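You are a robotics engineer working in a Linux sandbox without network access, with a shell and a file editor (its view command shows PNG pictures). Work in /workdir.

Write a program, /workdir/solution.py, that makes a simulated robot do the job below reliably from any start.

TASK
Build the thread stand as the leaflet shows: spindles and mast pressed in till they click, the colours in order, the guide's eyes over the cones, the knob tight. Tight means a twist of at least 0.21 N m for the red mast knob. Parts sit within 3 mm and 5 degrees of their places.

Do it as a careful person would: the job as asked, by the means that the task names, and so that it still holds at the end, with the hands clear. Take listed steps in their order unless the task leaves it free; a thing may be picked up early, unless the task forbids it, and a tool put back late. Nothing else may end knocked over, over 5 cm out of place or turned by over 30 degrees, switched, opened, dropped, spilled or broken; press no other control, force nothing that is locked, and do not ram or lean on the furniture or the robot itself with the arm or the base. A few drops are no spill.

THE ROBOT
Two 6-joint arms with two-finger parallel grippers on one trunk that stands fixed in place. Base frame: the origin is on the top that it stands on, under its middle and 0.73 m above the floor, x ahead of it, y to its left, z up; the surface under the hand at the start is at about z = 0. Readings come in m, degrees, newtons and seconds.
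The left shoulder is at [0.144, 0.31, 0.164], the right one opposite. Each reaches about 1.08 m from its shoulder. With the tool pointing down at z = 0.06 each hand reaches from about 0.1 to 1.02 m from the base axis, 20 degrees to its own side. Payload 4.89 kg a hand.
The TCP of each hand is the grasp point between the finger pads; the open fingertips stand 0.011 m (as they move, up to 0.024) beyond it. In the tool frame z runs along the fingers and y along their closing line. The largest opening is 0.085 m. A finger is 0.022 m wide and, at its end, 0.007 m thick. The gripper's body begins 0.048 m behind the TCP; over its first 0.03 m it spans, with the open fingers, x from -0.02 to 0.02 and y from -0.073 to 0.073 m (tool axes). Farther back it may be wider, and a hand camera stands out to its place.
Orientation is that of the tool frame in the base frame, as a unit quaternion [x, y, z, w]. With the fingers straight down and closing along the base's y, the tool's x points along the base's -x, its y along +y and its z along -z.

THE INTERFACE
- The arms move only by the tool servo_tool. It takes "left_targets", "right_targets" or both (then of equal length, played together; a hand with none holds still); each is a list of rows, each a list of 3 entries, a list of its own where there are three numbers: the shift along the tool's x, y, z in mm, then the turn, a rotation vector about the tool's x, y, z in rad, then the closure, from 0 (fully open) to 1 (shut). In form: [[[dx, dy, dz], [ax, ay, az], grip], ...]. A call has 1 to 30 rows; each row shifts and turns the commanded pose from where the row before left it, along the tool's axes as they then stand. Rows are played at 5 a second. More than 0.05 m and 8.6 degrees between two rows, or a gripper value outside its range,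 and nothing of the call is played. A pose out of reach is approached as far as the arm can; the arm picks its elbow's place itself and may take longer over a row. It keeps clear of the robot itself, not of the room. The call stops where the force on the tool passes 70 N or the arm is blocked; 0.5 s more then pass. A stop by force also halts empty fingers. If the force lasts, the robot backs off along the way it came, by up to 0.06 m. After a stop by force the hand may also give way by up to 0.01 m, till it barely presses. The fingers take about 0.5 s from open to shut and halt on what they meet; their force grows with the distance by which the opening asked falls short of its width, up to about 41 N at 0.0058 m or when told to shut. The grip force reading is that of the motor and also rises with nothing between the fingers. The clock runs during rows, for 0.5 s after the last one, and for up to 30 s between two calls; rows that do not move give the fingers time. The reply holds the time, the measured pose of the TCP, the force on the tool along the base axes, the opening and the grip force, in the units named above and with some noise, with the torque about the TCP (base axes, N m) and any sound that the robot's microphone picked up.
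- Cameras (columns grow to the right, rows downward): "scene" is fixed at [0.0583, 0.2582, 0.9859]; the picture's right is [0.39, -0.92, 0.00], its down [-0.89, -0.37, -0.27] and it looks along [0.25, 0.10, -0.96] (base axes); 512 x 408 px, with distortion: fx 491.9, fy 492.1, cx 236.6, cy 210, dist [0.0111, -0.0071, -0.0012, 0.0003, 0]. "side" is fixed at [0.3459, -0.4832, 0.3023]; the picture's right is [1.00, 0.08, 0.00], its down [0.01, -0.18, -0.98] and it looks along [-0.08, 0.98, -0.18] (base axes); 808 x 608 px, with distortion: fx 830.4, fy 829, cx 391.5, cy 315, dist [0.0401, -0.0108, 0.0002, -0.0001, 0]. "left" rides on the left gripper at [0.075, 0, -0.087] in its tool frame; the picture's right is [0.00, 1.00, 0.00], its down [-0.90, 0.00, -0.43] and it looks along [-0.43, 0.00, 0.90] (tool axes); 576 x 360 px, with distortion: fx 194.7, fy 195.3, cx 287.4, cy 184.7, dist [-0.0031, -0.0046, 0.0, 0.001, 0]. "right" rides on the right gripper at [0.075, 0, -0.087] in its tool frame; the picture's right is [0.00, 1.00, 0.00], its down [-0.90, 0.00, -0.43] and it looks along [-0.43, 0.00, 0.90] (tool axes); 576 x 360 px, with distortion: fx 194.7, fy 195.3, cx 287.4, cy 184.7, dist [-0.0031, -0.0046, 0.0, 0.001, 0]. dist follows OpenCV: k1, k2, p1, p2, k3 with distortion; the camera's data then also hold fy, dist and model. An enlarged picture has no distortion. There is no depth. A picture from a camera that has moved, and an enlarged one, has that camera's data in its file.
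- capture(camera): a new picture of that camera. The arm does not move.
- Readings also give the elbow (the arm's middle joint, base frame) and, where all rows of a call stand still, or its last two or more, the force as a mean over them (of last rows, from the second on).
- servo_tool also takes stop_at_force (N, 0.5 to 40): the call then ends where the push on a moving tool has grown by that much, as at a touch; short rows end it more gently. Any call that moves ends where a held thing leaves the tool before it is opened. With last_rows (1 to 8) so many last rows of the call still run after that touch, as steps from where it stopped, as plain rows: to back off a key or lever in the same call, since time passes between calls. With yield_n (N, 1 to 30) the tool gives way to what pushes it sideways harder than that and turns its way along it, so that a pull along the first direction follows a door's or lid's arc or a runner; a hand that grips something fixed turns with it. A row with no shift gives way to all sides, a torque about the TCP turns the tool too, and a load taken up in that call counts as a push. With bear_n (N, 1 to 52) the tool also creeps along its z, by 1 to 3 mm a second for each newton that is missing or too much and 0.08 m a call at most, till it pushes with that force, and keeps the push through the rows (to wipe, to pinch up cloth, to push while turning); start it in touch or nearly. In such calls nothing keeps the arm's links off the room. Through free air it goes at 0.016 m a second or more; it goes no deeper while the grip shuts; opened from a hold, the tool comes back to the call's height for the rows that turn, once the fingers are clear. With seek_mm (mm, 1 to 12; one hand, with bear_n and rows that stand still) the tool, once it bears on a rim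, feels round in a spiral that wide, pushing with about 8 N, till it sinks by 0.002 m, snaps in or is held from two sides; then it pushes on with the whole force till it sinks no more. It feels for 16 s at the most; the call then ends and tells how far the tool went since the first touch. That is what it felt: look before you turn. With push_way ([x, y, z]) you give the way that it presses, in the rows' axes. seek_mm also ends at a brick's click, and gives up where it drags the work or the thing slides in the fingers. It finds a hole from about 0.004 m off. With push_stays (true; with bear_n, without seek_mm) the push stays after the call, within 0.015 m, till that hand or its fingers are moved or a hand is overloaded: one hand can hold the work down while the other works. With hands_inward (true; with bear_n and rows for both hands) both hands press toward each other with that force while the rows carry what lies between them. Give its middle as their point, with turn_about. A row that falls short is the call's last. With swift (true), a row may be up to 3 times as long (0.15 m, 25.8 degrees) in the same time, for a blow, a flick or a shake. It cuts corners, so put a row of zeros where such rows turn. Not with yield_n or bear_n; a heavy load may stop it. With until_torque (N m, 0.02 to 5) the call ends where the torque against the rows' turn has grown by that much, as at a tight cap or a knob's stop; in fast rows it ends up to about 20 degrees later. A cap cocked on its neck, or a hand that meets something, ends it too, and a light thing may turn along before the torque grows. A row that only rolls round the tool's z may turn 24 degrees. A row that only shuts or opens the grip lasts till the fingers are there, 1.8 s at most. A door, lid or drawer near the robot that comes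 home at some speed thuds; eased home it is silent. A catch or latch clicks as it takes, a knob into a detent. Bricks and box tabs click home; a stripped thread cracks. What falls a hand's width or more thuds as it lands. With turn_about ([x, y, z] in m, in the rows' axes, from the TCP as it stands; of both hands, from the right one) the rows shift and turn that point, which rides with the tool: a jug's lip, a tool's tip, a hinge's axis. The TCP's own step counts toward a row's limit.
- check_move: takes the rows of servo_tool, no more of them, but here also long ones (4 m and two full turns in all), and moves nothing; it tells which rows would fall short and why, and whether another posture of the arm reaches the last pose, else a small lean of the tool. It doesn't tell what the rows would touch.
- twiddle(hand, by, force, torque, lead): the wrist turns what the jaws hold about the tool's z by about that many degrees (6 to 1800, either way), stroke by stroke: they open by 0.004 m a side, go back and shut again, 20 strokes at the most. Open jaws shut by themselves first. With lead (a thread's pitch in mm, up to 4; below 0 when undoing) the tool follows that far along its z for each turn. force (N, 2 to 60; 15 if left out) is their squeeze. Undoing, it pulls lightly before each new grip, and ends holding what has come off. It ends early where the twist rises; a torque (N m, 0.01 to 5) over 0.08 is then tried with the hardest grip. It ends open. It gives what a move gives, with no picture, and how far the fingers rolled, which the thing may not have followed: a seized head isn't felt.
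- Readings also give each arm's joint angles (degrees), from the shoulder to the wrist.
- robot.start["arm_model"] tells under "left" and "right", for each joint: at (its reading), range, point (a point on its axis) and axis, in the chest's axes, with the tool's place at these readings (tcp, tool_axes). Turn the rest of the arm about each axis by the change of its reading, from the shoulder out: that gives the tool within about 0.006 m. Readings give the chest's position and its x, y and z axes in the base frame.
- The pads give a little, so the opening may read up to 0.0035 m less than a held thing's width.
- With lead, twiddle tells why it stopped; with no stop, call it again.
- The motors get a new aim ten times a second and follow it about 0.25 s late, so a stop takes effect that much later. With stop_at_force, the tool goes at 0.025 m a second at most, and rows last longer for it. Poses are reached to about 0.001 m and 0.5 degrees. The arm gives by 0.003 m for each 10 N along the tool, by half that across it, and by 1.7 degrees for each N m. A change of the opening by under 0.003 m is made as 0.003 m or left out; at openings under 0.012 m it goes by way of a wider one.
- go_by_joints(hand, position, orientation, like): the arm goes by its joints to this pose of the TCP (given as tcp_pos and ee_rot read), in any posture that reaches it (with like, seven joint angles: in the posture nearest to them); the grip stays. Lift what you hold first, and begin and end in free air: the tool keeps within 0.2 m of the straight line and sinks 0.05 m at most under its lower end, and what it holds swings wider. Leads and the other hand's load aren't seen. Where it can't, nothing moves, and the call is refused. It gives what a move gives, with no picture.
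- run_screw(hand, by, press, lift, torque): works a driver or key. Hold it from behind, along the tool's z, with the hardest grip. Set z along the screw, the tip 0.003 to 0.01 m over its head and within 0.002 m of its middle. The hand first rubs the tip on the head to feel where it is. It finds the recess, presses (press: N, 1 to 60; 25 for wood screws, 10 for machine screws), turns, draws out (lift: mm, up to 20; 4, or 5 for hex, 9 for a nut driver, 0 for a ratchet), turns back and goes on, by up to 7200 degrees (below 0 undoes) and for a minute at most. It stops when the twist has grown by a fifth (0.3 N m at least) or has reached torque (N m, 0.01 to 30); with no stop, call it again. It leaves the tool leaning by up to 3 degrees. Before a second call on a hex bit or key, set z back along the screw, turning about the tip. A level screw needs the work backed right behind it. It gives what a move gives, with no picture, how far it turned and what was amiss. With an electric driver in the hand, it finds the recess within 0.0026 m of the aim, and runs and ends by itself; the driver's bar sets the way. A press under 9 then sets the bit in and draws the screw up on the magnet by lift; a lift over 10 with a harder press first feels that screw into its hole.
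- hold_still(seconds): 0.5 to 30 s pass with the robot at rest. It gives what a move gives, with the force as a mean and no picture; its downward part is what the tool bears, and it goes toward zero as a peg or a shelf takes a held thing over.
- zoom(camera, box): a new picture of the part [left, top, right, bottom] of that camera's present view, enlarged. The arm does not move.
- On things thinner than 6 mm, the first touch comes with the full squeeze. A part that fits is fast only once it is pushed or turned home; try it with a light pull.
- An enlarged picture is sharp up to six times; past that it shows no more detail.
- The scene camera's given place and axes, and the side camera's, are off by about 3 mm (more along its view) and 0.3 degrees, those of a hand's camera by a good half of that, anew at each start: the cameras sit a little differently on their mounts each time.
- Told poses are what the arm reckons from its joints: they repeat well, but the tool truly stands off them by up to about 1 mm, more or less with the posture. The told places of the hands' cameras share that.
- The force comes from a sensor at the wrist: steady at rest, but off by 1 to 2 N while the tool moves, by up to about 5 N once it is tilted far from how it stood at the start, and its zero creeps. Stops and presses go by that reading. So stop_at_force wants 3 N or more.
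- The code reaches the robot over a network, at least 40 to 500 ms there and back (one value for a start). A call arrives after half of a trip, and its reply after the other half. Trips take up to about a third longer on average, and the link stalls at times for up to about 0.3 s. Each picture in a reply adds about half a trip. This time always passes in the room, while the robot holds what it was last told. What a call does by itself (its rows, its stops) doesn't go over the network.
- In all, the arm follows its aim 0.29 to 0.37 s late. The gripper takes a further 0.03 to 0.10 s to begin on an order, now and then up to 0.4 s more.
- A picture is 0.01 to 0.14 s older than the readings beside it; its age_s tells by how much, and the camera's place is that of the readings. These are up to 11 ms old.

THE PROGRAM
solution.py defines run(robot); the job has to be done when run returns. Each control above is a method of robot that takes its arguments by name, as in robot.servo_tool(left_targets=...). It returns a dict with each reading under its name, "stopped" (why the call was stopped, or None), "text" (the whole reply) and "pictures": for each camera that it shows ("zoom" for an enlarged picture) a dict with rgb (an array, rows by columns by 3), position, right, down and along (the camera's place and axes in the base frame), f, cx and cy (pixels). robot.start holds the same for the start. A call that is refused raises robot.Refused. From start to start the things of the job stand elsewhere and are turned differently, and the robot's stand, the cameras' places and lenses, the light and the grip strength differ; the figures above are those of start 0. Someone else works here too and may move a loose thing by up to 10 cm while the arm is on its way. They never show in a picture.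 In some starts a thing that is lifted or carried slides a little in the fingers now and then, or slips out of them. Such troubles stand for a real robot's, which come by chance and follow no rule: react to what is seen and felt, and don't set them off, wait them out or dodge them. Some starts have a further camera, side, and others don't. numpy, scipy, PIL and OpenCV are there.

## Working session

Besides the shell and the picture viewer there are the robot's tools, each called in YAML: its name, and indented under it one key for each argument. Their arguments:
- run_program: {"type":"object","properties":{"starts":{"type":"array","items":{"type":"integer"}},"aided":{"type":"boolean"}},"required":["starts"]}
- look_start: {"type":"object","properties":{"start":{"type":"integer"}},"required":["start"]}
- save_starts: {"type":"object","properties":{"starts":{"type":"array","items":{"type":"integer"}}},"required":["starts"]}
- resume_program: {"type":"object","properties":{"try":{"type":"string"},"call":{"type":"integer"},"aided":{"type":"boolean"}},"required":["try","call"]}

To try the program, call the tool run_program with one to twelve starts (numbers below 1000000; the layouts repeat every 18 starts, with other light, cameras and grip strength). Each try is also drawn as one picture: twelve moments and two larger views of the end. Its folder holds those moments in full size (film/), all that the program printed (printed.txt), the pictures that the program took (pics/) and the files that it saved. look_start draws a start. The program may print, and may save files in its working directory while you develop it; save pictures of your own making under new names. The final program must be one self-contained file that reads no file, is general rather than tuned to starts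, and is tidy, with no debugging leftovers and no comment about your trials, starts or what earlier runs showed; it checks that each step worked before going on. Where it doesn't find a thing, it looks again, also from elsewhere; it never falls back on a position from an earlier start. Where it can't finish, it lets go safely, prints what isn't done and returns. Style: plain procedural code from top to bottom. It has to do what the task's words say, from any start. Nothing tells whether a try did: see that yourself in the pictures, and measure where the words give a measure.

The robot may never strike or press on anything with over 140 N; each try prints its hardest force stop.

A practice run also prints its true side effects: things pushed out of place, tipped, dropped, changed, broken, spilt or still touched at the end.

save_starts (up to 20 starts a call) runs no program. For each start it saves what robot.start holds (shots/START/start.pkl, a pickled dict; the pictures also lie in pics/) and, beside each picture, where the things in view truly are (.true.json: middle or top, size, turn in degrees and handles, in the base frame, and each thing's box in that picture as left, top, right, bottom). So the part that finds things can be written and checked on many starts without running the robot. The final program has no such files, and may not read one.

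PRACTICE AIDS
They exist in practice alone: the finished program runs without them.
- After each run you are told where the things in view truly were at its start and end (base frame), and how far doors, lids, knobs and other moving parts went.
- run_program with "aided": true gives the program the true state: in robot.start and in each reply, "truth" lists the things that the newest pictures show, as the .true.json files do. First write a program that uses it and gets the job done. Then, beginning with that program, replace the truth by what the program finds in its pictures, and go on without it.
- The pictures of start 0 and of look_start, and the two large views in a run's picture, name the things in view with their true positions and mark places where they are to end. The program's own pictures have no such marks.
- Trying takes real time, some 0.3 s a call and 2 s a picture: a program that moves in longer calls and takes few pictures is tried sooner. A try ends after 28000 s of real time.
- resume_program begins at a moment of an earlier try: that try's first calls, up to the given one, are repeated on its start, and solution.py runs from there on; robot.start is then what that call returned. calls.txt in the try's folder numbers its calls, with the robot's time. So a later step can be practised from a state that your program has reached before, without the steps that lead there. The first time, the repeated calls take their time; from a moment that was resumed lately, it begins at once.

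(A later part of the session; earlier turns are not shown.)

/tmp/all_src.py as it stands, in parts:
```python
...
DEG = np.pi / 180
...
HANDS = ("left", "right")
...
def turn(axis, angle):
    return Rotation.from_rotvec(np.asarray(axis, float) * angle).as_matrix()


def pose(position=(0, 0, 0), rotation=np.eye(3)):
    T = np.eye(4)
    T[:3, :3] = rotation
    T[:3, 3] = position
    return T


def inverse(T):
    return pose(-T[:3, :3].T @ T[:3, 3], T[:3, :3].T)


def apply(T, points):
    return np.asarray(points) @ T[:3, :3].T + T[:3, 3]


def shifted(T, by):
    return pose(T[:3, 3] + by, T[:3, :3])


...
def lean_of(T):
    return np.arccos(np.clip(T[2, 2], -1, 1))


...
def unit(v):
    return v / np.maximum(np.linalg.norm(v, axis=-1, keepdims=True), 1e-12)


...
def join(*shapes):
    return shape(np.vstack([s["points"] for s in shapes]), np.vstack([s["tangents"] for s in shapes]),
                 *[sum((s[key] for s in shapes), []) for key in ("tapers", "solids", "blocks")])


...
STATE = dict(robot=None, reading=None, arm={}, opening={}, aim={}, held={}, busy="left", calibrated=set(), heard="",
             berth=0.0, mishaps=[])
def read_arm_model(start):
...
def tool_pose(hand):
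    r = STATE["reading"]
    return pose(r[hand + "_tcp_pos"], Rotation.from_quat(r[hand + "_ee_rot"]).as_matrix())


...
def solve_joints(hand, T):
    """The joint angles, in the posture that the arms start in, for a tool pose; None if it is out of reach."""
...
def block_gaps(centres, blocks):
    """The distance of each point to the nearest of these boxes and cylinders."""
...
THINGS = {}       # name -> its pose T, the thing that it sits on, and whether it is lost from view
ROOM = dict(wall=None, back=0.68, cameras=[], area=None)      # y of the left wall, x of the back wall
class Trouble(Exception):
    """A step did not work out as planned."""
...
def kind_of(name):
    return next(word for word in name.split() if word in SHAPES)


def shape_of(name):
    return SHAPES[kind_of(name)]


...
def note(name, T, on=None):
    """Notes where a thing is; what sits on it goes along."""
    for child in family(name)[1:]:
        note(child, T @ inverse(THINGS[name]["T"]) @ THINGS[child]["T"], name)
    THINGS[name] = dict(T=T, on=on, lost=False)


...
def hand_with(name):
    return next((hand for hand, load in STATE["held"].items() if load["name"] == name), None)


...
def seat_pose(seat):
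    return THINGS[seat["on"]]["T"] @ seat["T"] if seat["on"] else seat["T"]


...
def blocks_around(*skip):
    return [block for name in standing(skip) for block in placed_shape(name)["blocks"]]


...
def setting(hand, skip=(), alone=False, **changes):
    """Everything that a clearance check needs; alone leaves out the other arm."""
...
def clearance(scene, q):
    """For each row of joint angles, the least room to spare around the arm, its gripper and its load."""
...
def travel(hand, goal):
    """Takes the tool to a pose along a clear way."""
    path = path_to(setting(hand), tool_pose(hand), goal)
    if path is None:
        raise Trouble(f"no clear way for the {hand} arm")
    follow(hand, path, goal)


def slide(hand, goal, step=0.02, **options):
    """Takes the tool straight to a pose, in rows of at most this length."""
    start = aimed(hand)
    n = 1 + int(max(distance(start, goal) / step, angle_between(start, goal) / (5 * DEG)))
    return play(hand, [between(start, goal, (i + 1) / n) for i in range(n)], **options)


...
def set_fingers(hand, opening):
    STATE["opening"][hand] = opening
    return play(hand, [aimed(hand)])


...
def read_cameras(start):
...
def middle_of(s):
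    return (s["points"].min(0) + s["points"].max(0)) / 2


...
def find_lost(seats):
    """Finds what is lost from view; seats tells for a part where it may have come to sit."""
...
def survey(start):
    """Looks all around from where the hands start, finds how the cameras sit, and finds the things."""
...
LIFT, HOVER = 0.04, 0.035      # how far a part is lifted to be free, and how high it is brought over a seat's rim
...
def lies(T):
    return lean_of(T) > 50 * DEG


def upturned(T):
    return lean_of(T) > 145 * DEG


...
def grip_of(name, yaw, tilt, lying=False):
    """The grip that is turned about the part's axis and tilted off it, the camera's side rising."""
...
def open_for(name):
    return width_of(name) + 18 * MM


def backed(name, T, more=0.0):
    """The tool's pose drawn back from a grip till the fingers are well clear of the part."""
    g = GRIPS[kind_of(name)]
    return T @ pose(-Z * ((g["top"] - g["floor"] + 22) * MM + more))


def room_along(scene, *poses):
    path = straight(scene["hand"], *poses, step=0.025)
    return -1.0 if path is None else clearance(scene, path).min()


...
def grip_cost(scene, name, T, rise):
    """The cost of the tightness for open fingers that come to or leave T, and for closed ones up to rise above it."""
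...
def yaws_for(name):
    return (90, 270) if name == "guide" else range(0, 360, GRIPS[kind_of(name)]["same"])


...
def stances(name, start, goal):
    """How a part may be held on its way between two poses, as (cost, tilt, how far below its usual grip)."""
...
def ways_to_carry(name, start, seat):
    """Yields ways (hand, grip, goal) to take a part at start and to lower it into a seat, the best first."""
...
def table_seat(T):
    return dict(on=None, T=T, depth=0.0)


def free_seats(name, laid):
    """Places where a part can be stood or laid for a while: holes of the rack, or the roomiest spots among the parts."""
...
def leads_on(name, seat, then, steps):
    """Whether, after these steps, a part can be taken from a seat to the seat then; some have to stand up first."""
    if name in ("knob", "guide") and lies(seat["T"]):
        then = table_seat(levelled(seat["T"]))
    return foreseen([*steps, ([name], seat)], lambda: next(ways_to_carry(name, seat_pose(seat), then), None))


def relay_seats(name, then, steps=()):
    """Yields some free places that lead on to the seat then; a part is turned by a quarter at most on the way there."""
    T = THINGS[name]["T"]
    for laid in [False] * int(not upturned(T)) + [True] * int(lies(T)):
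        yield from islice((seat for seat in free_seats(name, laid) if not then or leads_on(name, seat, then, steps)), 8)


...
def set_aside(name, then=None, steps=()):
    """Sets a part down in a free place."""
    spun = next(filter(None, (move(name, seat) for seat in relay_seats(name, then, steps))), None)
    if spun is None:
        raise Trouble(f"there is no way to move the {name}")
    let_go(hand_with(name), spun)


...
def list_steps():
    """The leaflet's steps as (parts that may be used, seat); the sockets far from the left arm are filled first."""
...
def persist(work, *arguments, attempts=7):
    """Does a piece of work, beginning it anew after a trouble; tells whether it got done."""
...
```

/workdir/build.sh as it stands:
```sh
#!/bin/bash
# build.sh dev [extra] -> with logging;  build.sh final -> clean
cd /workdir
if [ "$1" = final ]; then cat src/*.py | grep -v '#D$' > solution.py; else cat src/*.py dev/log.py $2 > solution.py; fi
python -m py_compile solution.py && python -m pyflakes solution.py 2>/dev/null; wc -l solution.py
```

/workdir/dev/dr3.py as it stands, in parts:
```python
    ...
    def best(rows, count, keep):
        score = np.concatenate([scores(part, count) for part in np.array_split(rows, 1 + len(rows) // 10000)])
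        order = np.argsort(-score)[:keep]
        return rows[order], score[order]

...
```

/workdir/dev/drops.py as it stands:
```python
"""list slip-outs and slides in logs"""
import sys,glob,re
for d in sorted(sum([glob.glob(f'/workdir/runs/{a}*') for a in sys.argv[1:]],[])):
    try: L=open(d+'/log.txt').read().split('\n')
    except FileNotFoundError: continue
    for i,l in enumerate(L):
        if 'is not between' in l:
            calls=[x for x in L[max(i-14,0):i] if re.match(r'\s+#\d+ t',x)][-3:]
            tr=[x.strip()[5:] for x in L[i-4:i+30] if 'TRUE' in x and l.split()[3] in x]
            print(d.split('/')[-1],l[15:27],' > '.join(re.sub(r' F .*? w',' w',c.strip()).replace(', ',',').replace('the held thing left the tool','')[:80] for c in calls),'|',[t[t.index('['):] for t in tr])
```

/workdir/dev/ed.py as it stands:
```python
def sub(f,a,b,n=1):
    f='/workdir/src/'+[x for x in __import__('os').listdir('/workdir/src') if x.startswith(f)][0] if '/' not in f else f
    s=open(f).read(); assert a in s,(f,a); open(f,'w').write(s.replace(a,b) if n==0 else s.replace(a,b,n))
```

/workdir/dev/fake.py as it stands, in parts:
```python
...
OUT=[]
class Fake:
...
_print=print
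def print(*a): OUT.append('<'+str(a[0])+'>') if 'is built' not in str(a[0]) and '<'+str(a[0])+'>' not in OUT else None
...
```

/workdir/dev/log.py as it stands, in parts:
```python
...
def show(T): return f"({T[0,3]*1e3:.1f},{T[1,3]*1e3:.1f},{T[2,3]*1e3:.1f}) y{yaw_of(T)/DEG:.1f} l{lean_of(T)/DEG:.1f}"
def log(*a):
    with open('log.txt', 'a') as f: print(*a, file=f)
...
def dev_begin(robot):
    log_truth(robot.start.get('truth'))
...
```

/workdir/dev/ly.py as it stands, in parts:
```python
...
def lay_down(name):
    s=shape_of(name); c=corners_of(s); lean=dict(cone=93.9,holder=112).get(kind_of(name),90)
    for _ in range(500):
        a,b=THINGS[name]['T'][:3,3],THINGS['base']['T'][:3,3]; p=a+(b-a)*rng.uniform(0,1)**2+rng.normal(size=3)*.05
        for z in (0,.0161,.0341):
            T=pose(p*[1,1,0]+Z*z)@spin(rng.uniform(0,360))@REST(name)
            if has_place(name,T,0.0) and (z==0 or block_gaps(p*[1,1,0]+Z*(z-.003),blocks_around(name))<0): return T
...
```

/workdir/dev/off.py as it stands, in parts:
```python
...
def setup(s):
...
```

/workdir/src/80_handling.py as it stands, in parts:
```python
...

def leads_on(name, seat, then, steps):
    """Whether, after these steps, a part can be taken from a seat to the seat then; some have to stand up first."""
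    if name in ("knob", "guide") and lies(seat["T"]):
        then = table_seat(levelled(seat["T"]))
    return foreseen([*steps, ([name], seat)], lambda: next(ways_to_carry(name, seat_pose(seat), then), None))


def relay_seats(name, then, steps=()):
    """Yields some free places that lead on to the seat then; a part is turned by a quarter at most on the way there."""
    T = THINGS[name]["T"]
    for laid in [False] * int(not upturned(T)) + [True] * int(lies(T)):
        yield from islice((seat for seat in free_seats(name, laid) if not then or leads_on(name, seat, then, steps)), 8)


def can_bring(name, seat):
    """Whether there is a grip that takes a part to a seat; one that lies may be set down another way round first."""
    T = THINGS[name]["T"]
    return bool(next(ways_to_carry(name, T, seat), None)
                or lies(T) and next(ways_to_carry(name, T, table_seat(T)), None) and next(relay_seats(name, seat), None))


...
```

```bash
cd /workdir && cat > /tmp/t2.py <<'E'
import sys,os
os.environ['LEAN']='90'
src=open('/workdir/dev/ly.py').read()
sys.argv=['x','knob']
head,_=src.split('res=[]')
exec(head)
for l in range(0,13):
    st=setup(l); r=Fake(st); STATE.update(robot=r,calibrated=set(HANDS),mishaps=[]); STATE['aim'].clear(); survey(st); OUT.clear()
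    steps=list_steps(); i=[name in s[0] for s in steps].index(True)
    for names,seat in steps[:i]:
        n=[n for n in names if THINGS[n]['on']!='base'][0]; THINGS[n]=dict(T=seat_pose(seat),on='base',lost=False)
    T=lay_down(name); note(name,T)
    _print(l,np.round(apply(T,middle_of(shape_of(name))),3),'base',np.round(THINGS['base']['T'][:2,3],2),'gap',round(block_gaps(T[:3,3],blocks_around(name)).item(),3))
    for hand in HANDS:
        scene=setting(hand,[name],alone=True); best=[]
        for tilt in (90,-90,65,-65,115,-115,45,135):
            rs=[]
            for yaw in yaws_for(name):
                G=T@grip_of(name,yaw,tilt,True)
                if G[2,2]<0: rs.append((room_along(dict(scene,opening=open_for(name)),backed(name,G),G),yaw,G[2,2]))
            best.append(round(max(rs)[0]*1000) if rs else None)
        _print('   ',hand,best)
E
python /tmp/t2.py; grep -n knob src/20_shapes.py
```

```text
0 [0.231 0.446 0.016] base [0.25 0.33] gap 0.034
    left [-48, -48, -63, -63, -19, -19, -33, -41]
    right [-19, -23, -1000, -1000, -30, -35, -1000, -25]
1 [0.32  0.469 0.016] base [0.25 0.2 ] gap 0.078
    left [-22, -22, -26, -26, -69, -69, -50, -152]
    right [-4, -1000, -34, -34, -1000, -1000, -50, -1000]
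2 [0.413 0.369 0.016] base [0.3  0.24] gap 0.044
    left [2, 2, -26, -26, -21, -21, -40, -78]
    right [-4, -4, -2, -39, -1000, -1000, -12, -1000]
3 [0.3   0.498 0.016] base [0.27 0.35] gap 0.017
    left [-29, -8, -29, -30, -20, -20, -50, -77]
    right [-1000, -1000, -29, -30, -1000, -1000, -39, -1000]
4 [0.227 0.328 0.016] base [0.3  0.25] gap 0.025
    left [-39, -39, -29, -34, -49, -49, -28, -69]
    right [-15, -15, -39, -39, -5, -5, -30, -9]
5 [0.392 0.543 0.016] base [0.27 0.29] gap 0.075
    left [-49, -49, -105, -105, -5, -5, -148, -25]
    right [-1000, -1000, -1000, -1000, -45, -45, -1000, -14]
6 [0.339 0.562 0.016] base [0.23 0.25] gap 0.122
    left [-52, -52, -34, -37, -124, -124, -43, -139]
    right [-29, -29, -26, -26, -60, -60, -72, -1000]
7 [0.293 0.335 0.016] base [0.23 0.23] gap 0.035
    left [-4, -4, -2, -2, -84, -84, -3, -1000]
    right [-4, -4, -2, -2, -13, -13, -3, -55]
8 [0.456 0.456 0.016] base [0.33 0.34] gap 0.069
    left [12, 12, -18, -18, 1, 1, -27, -55]
    right [-1000, -1000, 1, 1, -1000, -1000, 10, -1000]
9 [0.176 0.231 0.016] base [0.28 0.22] gap 0.04
    left [-35, -35, -2, -3, -61, -61, -28, -69]
    right [-4, -4, -2, -2, -18, -18, -18, -34]
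10 [0.257 0.355 0.016] base [0.26 0.25] gap 0.006
    left [-47, -47, -6, -6, -59, -59, -7, -69]
    right [-11, -13, -6, -6, -36, -36, -50, -35]
11 [0.498 0.548 0.016] base [0.31 0.26] gap 0.073
    left [-58, -46, -128, -125, -2, -2, -218, -6]
    right [-1000, -1000, -1000, -1000, -1000, -1000, -1000, -8]
12 [0.405 0.389 0.016] base [0.3  0.26] gap 0.036
    left [-5, -5, -32, -32, -2, -2, -40, -30]
    right [-8, -8, -27, -27, -55, -84, -44, -1000]
27:    "knob": join(outline(LOBES, 19.5), outline(LOBES, 5), dict(taper(14.2, 5, 14.2, 19.5), tapers=[], blocks=[]),
```

```bash
cd /workdir && python dev/drops.py 019 024 028; ls runs | tail -30; cat dev/x13.py; cat dev/log.py
```

```text
019_start2 guide is not #299 t424 r n1  [470.1,251.6,26.7] w43.3 > #300 t426 r n1  [470.1,251.6,26.9] w24.8 > #301 t428 r n5  [469.9,251.3,66.5] w0.0 ['stopped in row 5 (right hand): '] | ['[0.443, 0.246, 0.049] -81.0 0', '[0.311, 0.242, 0.287] -89.0 0', '[0.31, 0.272, 0.287] -89.0 0']
019_start3 cream cone i #234 t319 l n1  [260.9,150.9,88.5] w42.4 ['head pan,tilt: [44.4,60.2]'] > #235 t321 l n5  [260.7,151.0,128.2] w42.4 ['head pan,tilt: [44.4,60.2]'] > #238 t324 l n14  [297.4,257.8,272.2] w0.0 ['head pan,tilt: [44.4,60.2]','heard:  | ['[0.287, 0.187, 0.054] -125.0 0', '[0.287, 0.187, 0.094] -125.0 0', '[0.296, 0.182, 0.054] -126.0 0']
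019_start3 cream cone i #250 t335 l n1  [287.1,187.3,88.4] w43.3 ['head pan,tilt: [44.4,60.2]'] > #251 t336 l n5  [286.7,187.4,128.1] w43.3 ['head pan,tilt: [44.4,60.2]'] > #254 t338 l n12  [286.4,187.6,228.9] w0.0 ['head pan,tilt: [44.4,60.2]','stopped | ['[0.296, 0.182, 0.054] -126.0 0', '[0.295, 0.182, 0.094] -126.0 0', '[0.296, 0.344, 0.195] -94.0 0', '[0.296, 0.344, 0.167] -94.0 0']
024_start12 spindle 1 is #86 t160 r n1  [207.3,439.5,94.3] w27.6 > #87 t161 r n1  [207.3,439.5,94.4] w10.1 > #88 t163 r n5  [207.0,439.6,134.0] w0.0 ['stopped in row 5 (right hand): '] | ['[0.203, 0.442, 0.095] -92.0 0', '[0.276, 0.322, 0.114] -95.0 0']
024_start4 teal cone is #184 t278 l n1  [89.8,127.0,90.2] w43.2 > #185 t279 l n5  [90.1,127.0,130.9] w43.2 > #188 t283 l n13  [247.4,135.4,230.4] w0.0 ['heard: thud','stopped in row 11 (lef | ['[0.194, 0.09, 0.054] -136.0 0', '[0.193, 0.09, 0.094] -136.0 0', '[0.28, 0.186, 0.195] -106.0 0']
028_start56 knob is not  #325 t532 l n1  [473.2,497.4,30.7] w28.8 > #326 t534 l n5  [472.7,497.0,71.0] w28.8 > #329 t538 l n30  [385.4,497.6,332.0] w0.0 ['heard: thud','stopped in row 10 (lef | ['[0.418, 0.44, 0.015] 170.0 164', '[0.424, 0.454, 0.01] -135.0 180', '[0.423, 0.454, 0.05] -135.0 180', '[0.416, 0.11, 0.047] -178.0 178', '[0.416, 0.108, 0.014] -178.0 179']
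028_start56 knob is not  #368 t596 r n1  [416.0,106.9,27.7] w30.8 > #369 t598 r n5  [416.6,107.4,67.8] w30.8 > #372 t602 r n11  [395.7,167.4,248.4] w0.0 ['heard: thud','stopped in row 8 (righ | ['[0.399, 0.044, 0.015] 129.0 47', '[0.399, 0.025, 0.013] 110.0 35']
028_start57 knob is not  #364 t566 r n1  [414.6,285.7,28.0] w28.7 > #365 t568 r n4  [414.6,285.7,68.4] w28.7 > #368 t571 r n13  [414.5,286.9,245.2] w0.0 ['heard: thud','stopped in row 7 (righ | ['[0.342, 0.019, 0.018] 32.0 83', '[0.305, 0.013, 0.018] -162.0 136', '[0.305, 0.023, 0.01] -178.0 179', '[0.305, 0.023, 0.05] -178.0 179']
028_start69 guide is not #336 t574 r n5  [436.4,242.6,69.7] w24.9 > #338 t577 l n5  [270.6,56.8,639.6] w27.6 > #340 t580 r n30  [427.5,243.9,175.2] w0.0 ['stopped in row 5 (right hand): '] | ['[0.436, 0.242, 0.009] -96.0 0', '[0.436, 0.242, 0.048] -96.0 0', '[0.214, 0.211, 0.261] 97.0 4', '[0.132, 0.192, 0.285] 148.0 4']
028_start71 teal cone is #190 t303 l n1  [369.2,-19.5,87.5] w43.2 > #191 t305 l n4  [369.8,-19.9,127.9] w43.2 > #194 t308 l n11  [350.1,36.4,237.6] w0.0 ['heard: thud','stopped in row 7 (left  | ['[0.383, -0.026, 0.054] -1.0 0', '[0.383, -0.026, 0.094] -1.0 0', '[0.283, 0.15, 0.195] 16.0 1']
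024_start10
024_start11
024_start12
024_start14
024_start36
024_start4
024_start8
024_start9
025_start13
025_start15
025_start16
025_start17
026_start49
026_start51
026_start52
027_start51
027_start52
027_start53
028_start54
028_start55
028_start56
028_start57
028_start58
028_start59
028_start60
028_start61
028_start67
028_start69
028_start70
028_start71

# forced tip-overs in practice, to try the recovery
DROP = dict(left=dict(spindle=2, holder=1, cone=1, mast=1), done=set(), rng=None)
_carry_over = carry_over
def carry_over(hand, seat):
    load = STATE['held'][hand]; name = load['name']; k = kind_of(name); rng = DROP['rng']
    if DROP['left'].get(k) and name not in DROP['done'] and seat['on'] == 'base':
        for _ in range(300):
            a, b = THINGS[name]['T'][:3, 3], seat_pose(seat)[:3, 3]
            p = (a + (b - a) * rng.uniform(0, 1) + rng.normal(size=3) * .07) * [1, 1, 0]
            T = pose(p + Z * rng.uniform(.025, .05), turn(unit(np.r_[rng.normal(size=2), 0]), dict(holder=65, cone=45).get(k, 30) * DEG) @ (tool_pose(hand) @ load['grip'])[:3, :3])
            G = T @ inverse(load['grip']); q = solve_joints(hand, G)
            if q is None or cv2.pointPolygonTest(ROOM["area"], p[:2].tolist(), True) < .02 or block_gaps(p, blocks_around(name)) < .04: continue
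            if clearance(dict(setting(hand), opening=.07), q)[0] < .01: continue
            try: travel(hand, G)
            except Trouble as t:
                if hand not in STATE['held']: raise
                continue
            DROP['left'][k] -= 1; DROP['done'].add(name); del STATE['held'][hand]; log('DROP', name, show(T))
            set_fingers(hand, load['width'] + .025); slide(hand, backed(name, tool_pose(hand), .02))
            THINGS[name] = dict(T=T, on=None, lost=True)
            DROP[name] = T[:3, 2]
            raise Trouble('dropped ' + name)
    return _carry_over(hand, seat)
_find_fallen = find_fallen
def find_fallen(name, views, spot):
    _find_fallen(name, views, spot); T = THINGS[name]['T']
    if kind_of(name) == 'spindle' and not THINGS[name]['lost'] and name in DROP and lies(T):
        if T[:3, 2] @ DROP.pop(name) > 0: note(name, T @ pose(Z * .09, turn(X, np.pi)))
        log('FLIPPED', name)
def run(robot):
    dev_begin(robot)
    STATE.update(robot=robot, reading=robot.start, opening={hand: 0.085 for hand in HANDS})
    read_arm_model(robot.start); read_cameras(robot.start); survey(robot.start)
    DROP['rng'] = np.random.default_rng(int(robot.start['pictures']['scene']['position'][0] * 1e5) % 1000)
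    steps = list_steps(); bad = []
    while len(steps) > 2:
        persist(save_from_blocking, steps, attempts=1)
        if not persist(do_step, steps, attempts=5):
            bad.append(steps[0][0][0]); log('!! GAVE UP', steps[0][0])
            if any(t['lost'] for t in THINGS.values()) or STATE['held'] or kind_of(bad[-1]) == 'spindle': break
        steps.pop(0)
    persist(withdraw, attempts=2)
    print('failed', bad, 'left', len(steps))


# ---- dev logging
import pickle, time
DEV = dict(n=0, truth={}, snaps=[], t0=time.time())
def show(T): return f"({T[0,3]*1e3:.1f},{T[1,3]*1e3:.1f},{T[2,3]*1e3:.1f}) y{yaw_of(T)/DEG:.1f} l{lean_of(T)/DEG:.1f}"
def log(*a):
    with open('log.txt', 'a') as f: print(*a, file=f)
def log_truth(truth):
    if isinstance(truth, dict): truth = sum([v if isinstance(v, list) else v['things'] for v in truth.values()], [])
    if truth: DEV['last'] = truth
    for t in truth or []:
        seen = DEV['truth'].setdefault(t['name'], [])
        key = np.r_[t['centre'], t.get('tilt', 0) * 5e-4]
        if not any(np.abs(key - k).max() < 0.0025 for k in seen):
            seen.append(key)
            if DEV['n'] > 16: log('      TRUE', t['name'], t['centre'], t['yaw'], t.get('tilt'))
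def log_call(control, arguments, reply):
    DEV['n'] += 1
    log_truth(reply.get('truth'))
    if control in ('capture', 'zoom'): return
    if control == 'check_move':
        if 'fall short' in reply['text']: log('    check_move:', reply['text'][:300].replace('\n', ' '))
        return
    h = arguments.get('hand') or next((k.split('_')[0] for k in arguments if k.endswith('_targets')), 'left')
    extra = [l[:110] for l in reply['text'].split('\n') if not l.startswith(('t:', 'left_', 'right_', 'chest', 'left joints', 'right joints', 'truth'))]
    extra = [l.split(';')[0].replace('the force on the tool changed by as much as was asked', 'FORCE') for l in extra]
    opts = {k: v for k, v in arguments.items() if not k.endswith('_targets') and k not in ('push_way', 'hand')}
    log(f"    #{DEV['n']} t{reply['t']:.0f} {h[0]} n{len(arguments.get(h + '_targets', []))}", opts or '', np.round(np.array(reply[h + '_tcp_pos']) * 1e3, 1).tolist(),
        'F', reply[h + '_ft_force'], f"w{reply[h + '_width'] * 1e3:.1f}", extra or '')
def snap(what, name, view, T0, T, share, sights):
    d = twist_between(T0, T) / np.repeat([MM, DEG], 3)
    log(f"  {what} #{DEV['n']} {name} a{share:.2f} s{sights:.2f} {show(T)} d{np.round(d, 1).tolist()}")
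    slim = {k: v for k, v in view.items() if k not in ('gx', 'gy', 'image', 'mask')}
    slim['mask'] = cv2.imencode('.png', view['mask'])[1]
    with open('snaps.pkl', 'ab') as f:
        pickle.dump(dict(n=DEV['n'], what=what, name=name, view=slim, T0=T0, T=T, things={k: dict(v) for k, v in THINGS.items()}, room=dict(ROOM), mounts=dict(MOUNTS),
                         held={k: dict(v) for k, v in STATE['held'].items()}, opening=dict(STATE['opening']), arm=STATE['arm'],
                         reading={k: v for k, v in STATE['reading'].items() if k not in ('pictures', 'truth')}), f)
KINDWORD = dict(spindle='steel spindle', holder='black cone holder', cone='thread cone', mast='square mast', guide='white thread guide', knob='red mast knob')
MIDDLE = dict(spindle=(0, 0, .045), holder=(0, 0, .018), cone=(0, 0, .054), mast=(0, 0, .114), guide=(0, -.0295, .009), knob=(0, 0, .01))
def log_held(hand):
    load = STATE['held'][hand]; k = kind_of(load['name']); T = tool_pose(hand) @ load['grip']; c = apply(T, MIDDLE[k])
    ts = [t for t in DEV.get('last', []) if KINDWORD[k] in t['name']]
    if ts:
        t = min(ts, key=lambda t: np.linalg.norm(t['centre'] - c))
        log('      HELD', load['name'], 'true-believed', np.round((t['centre'] - c) * 1e3).tolist(), 'tilt true', t.get('tilt'), f'believed {lean_of(T)/DEG:.1f}')
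def dev_begin(robot):
    log_truth(robot.start.get('truth'))
def slim_view(v):
    v = {k: x for k, x in v.items() if k not in ('gx', 'gy')}; v['image'] = v['image'].clip(0, 255).astype('u1'); return v
def log_fallen(name, certainty, T, found, views, close, spot):
    mid = lambda A: f"{np.round(apply(A, MIDDLE[kind_of(name)]) * 1e3).tolist()} l{lean_of(A) / DEG:.0f}"
    log('  fallen', name, f'{certainty:.2f}', mid(T), '->', *[f'{c:.2f} {mid(A)}' for c, A in found[:1]])
    with open('fallen.pkl', 'ab') as f:
        pickle.dump(dict(name=name, T=T, spot=spot, views=[slim_view(v) for v in views], close=[slim_view(v) for v in close], things={k: dict(v) for k, v in THINGS.items()},
                         room=dict(ROOM), mounts=dict(MOUNTS), arm=STATE['arm'], truth=DEV.get('last')), f)
```

View /workdir/start0/pics/000_scene.png

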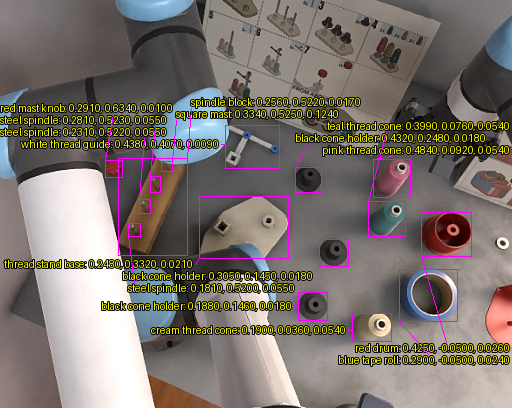

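```bash
cd /workdir && cat dev/off.py | head -60; cat dev/plot.py; cat dev/lay.py; ls v | head -50
```

```text
exec(open('/workdir/dev/tools.py').read()); exec(open('/workdir/dev/lay.py').read())
KIND={'thread stand base':'base','black cone holder':'holder','steel spindle':'spindle','square mast':'mast','white thread guide':'guide','red mast knob':'knob','spindle block':'rack','pink thread cone':'cone','cream thread cone':'cone','teal thread cone':'cone'}
def log(*a): pass
def snap(*a): pass
def log_fallen(*a): pass
def log_held(*a): pass
def log_call(*a): pass
def dev_begin(*a): pass
def truth_things(truth):
    out={};n={}
    for t in truth:
        k=KIND.get(t['name']);c=t['centre']
        if not k: continue
        T=P(c[0],c[1],c[2]-t['size'][2]/2,t['yaw'])
        if k=='guide': T=T@pose((0,.0295,0))
        if k in('rack',): T=T@P(0,0,0,90)
        name=t['name'].split()[0]+' cone' if k=='cone' else k
        if k in('holder','spindle'):
            if any(distance(T,o['T'])<.004 for nn,o in out.items() if k in nn): continue
            n[k]=n.get(k,0)+1; name=f'{k} {n[k]}'
        out[name]=dict(T=T,on='rack' if k in('spindle','mast') else None,lost=False)
    return out
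def setup(s):
    st=pickle.load(open(f'/workdir/shots/{s}/start.pkl','rb')); THINGS.clear(); ROOM['cameras'].clear(); STATE['held'].clear(); STATE['calibrated'].clear()
    STATE.update(reading=dict(st),busy='left'); read_arm_model(st); read_cameras(st)
    for h in HANDS: STATE['opening'][h]=.085
    tru=layout(s); THINGS.update(truth_things(tru))
    if 'rack' not in THINGS: note('rack2',THINGS['mast']['T']@P(0,0,-.01,90)@P(-RACK_X[3]*MM,0,0)); THINGS['rack']=THINGS.pop('rack2')
    drum=[t for t in tru if t['name']=='red drum'][0]['centre']; ROOM['wall']=drum[1]+.75-.003; ROOM['back']=drum[0]+.312
    L=[t for t in tru if 'leaflet' in t['name']]
    note('leaflet 1',(P(*L[0]['centre'][:2],0,L[0]['yaw']) if L else P(.62,drum[1]+.4,0,-90))@P(0,-.0965,0))
    note('leaflet 2',P(.5,drum[1]-.2,0,-90)); note('drum',P(*drum[:2],0)); note('roll',P(drum[0]-.135,drum[1],0))
    return st
DATA={s%18:f for f in glob.glob('/workdir/runs/01[23]_start*/log.pkl') for s in [int(f.split('start')[1].split('/')[0])]}
def survey_views(l,names=HANDS):
    return [revive(v) for v in pickle.load(open(DATA[l],'rb')) if v['name'] in names]
exec(open('dev/tools.py').read()); exec(open('dev/lay.py').read())
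ims=[];k=290
def px(p): return (int((.8-p[1])*k),int((.75-p[0])*k))
names=set()
for s in range(18):
    im=np.full((int(.85*k),int(1.15*k),3),255,'u1')
    for t in layout(s):
        names.add((t['name'],tuple(t['size'])))
        n=t['name'];c=t['centre'];w,d,h=t['size']
        col=(230,100,160) if 'pink' in n else (0,150,150) if 'teal' in n else (220,190,90) if 'cream' in n else (0,0,0) if 'holder' in n else (255,0,0) if 'red' in n else (0,0,255) if 'blue' in n else (130,90,30) if 'block' in n else (120,120,120)
        if abs(w-d)<1e-3 and 'mast' not in n or 'knob' in n: cv2.circle(im,px(c),max(1,int(w/2*k)),col,-1)
        else:
            T=P(*c,t['yaw']); q=apply(T,[(a*w/2,b*d/2,0) for a,b in((-1,-1),(1,-1),(1,1),(-1,1))])
            cv2.polylines(im,[np.array([px(p) for p in q])],True,col,1)
            if 'base' in n and 'thread' in n: cv2.circle(im,px(apply(T,(0,.04,0))),3,(0,160,0),-1)
        if n=='red drum': y=c[1]+.75; cv2.line(im,px((-.1,y)),px((.75,y)),(0,0,0),2)
    cv2.circle(im,px((.06,.42)),int(.076*k),(100,100,100),-1);cv2.circle(im,px((.06,.42)),int(.22*k),(200,200,200),1);cv2.circle(im,px((0,0)),int(.056*k),(100,100,100),-1)
    cv2.putText(im,str(s),(4,14),0,.5,(0,0,0),1); cv2.rectangle(im,(0,0),im.shape[1::-1],(0,0,0),1); ims.append(im)
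sheet(ims,5,ims[0].shape[1])
print(sorted(names))
def layout(s):
    out=[]
    for c in ('scene','side','left','right'):
        try: d=json.load(open(f'/workdir/shots/{s}/pics/000_{c}.true.json'))
        except FileNotFoundError: continue
        for t in (d if isinstance(d,list) else d['things']):
            if not any(o['name']==t['name'] and o['centre']==t['centre'] for o in out): out.append(t)
    return out
13.0.png
13.6.png
16.1.png
17.2.png
a.png
b.png
leaf.png
scenes0.png
scenes1.png
```

```bash
cd /workdir && cat > /tmp/t3.py <<'E'
import sys,os
os.environ['LEAN']='180'
src=open('/workdir/dev/ly.py').read()
sys.argv=['x','knob']
head,_=src.split('res=[]')
exec(head)
for l in range(0,18):
    st=setup(l); r=Fake(st); STATE.update(robot=r,calibrated=set(HANDS),mishaps=[]); STATE['aim'].clear(); survey(st); OUT.clear()
    steps=list_steps(); i=[name in s[0] for s in steps].index(True)
    for names,seat in steps[:i]:
        n=[n for n in names if THINGS[n]['on']!='base'][0]; THINGS[n]=dict(T=seat_pose(seat),on='base',lost=False)
    T=lay_down(name); note(name,T)
    if l not in (2,7,8,9,13,14,16): continue
    _print(l,np.round(apply(T,middle_of(shape_of(name))),3),'base',np.round(THINGS['base']['T'][:2,3],2),'gap',round(block_gaps(T[:3,3],blocks_around(name)).item(),3))
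    for hand in HANDS:
        scene=setting(hand,[name],alone=True)
        _print('   ',hand,{tilt:sum(grip_cost(scene,name,T@shifted(grip_of(name,yaw,tilt,True),-Z*low),LIFT)<np.inf for yaw in yaws_for(name)) for _,tilt,low in stances(name,T,T)+[(0,180,0)]})
    seats=free_seats(name,True); good=[s for s in seats if leads_on(name,s,steps[i][1],())]
    ok=[bool(next(ways_to_carry(name,T,s),None)) for s in good[:40]]
    _print('   seats',len(seats),len({tuple(np.round(s['T'][:2,3],1)) for s in seats}),'lead on',len(good),''.join('.X'[o] for o in ok))
E
python /tmp/t3.py
```

```text
2 [0.413 0.369 0.01 ] base [0.3  0.24] gap 0.041
    left {150: np.int64(3), -120: 0, 135: np.int64(1), -135: np.int64(1), 120: 0, -150: np.int64(4), 165: np.int64(15), 180: np.int64(22)}
    right {150: np.int64(5), -120: 0, 135: np.int64(2), -135: np.int64(2), 120: 0, -150: np.int64(5), 165: np.int64(4), 180: 0}
   seats 150 11 lead on 94 .........X..X...............XXXXXX......
7 [0.293 0.335 0.01 ] base [0.23 0.23] gap 0.031
    left {150: 0, -120: np.int64(1), 135: 0, -135: np.int64(1), 120: 0, -150: np.int64(1), 165: np.int64(1), 180: 0}
    right {150: np.int64(1), -120: 0, 135: 0, -135: 0, 120: 0, -150: np.int64(1), 165: np.int64(6), 180: 0}
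   seats 150 9 lead on 95 ...........X...X....X.....X.X.X.XX......
8 [0.456 0.456 0.01 ] base [0.33 0.34] gap 0.071
    left {150: np.int64(3), -120: 0, 135: np.int64(1), -135: np.int64(1), 120: 0, -150: np.int64(6), 165: np.int64(10), 180: 23}
    right {150: np.int64(3), -120: 0, 135: np.int64(1), -135: np.int64(1), 120: 0, -150: np.int64(3), 165: 0, 180: 0}
   seats 150 9 lead on 80 ...................X..X.X..XXX.X.X.X....
9 [0.176 0.231 0.01 ] base [0.28 0.22] gap 0.04
    left {150: 0, -120: 0, 135: 0, -135: 0, 120: 0, -150: 0, 165: 0, 180: 0}
    right {150: np.int64(3), -120: 0, 135: 0, -135: 0, 120: 0, -150: np.int64(1), 165: np.int64(3), 180: 0}
   seats 150 7 lead on 55 ..................................X.....
13 [0.339 0.347 0.01 ] base [0.21 0.26] gap 0.063
    left {150: np.int64(1), -120: 0, 135: np.int64(1), -135: 0, 120: 0, -150: 0, 165: 0, 180: 0}
    right {150: np.int64(7), -120: np.int64(2), 135: np.int64(4), -135: np.int64(4), 120: 0, -150: np.int64(7), 165: np.int64(12), 180: np.int64(23)}
   seats 150 6 lead on 81 ........X.X..X.X..XX......X.X....XX..X..
14 [0.477 0.684 0.01 ] base [0.28 0.44] gap 0.089
    left {150: np.int64(4), -120: 0, 135: 0, -135: 0, 120: 0, -150: np.int64(4), 165: np.int64(5), 180: 0}
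    right {150: 0, -120: 0, 135: 0, -135: 0, 120: 0, -150: 0, 165: 0, 180: 0}
   seats 150 6 lead on 100 ...............X........................
16 [0.004 0.13  0.01 ] base [0.24 0.21] gap 0.17
    left {150: 0, -120: 0, 135: 0, -135: 0, 120: 0, -150: 0, 165: 0, 180: 0}
    right {150: np.int64(4), -120: 0, 135: 0, -135: 0, 120: 0, -150: np.int64(6), 165: np.int64(3), 180: 0}
   seats 150 10 lead on 99 ........................................
```

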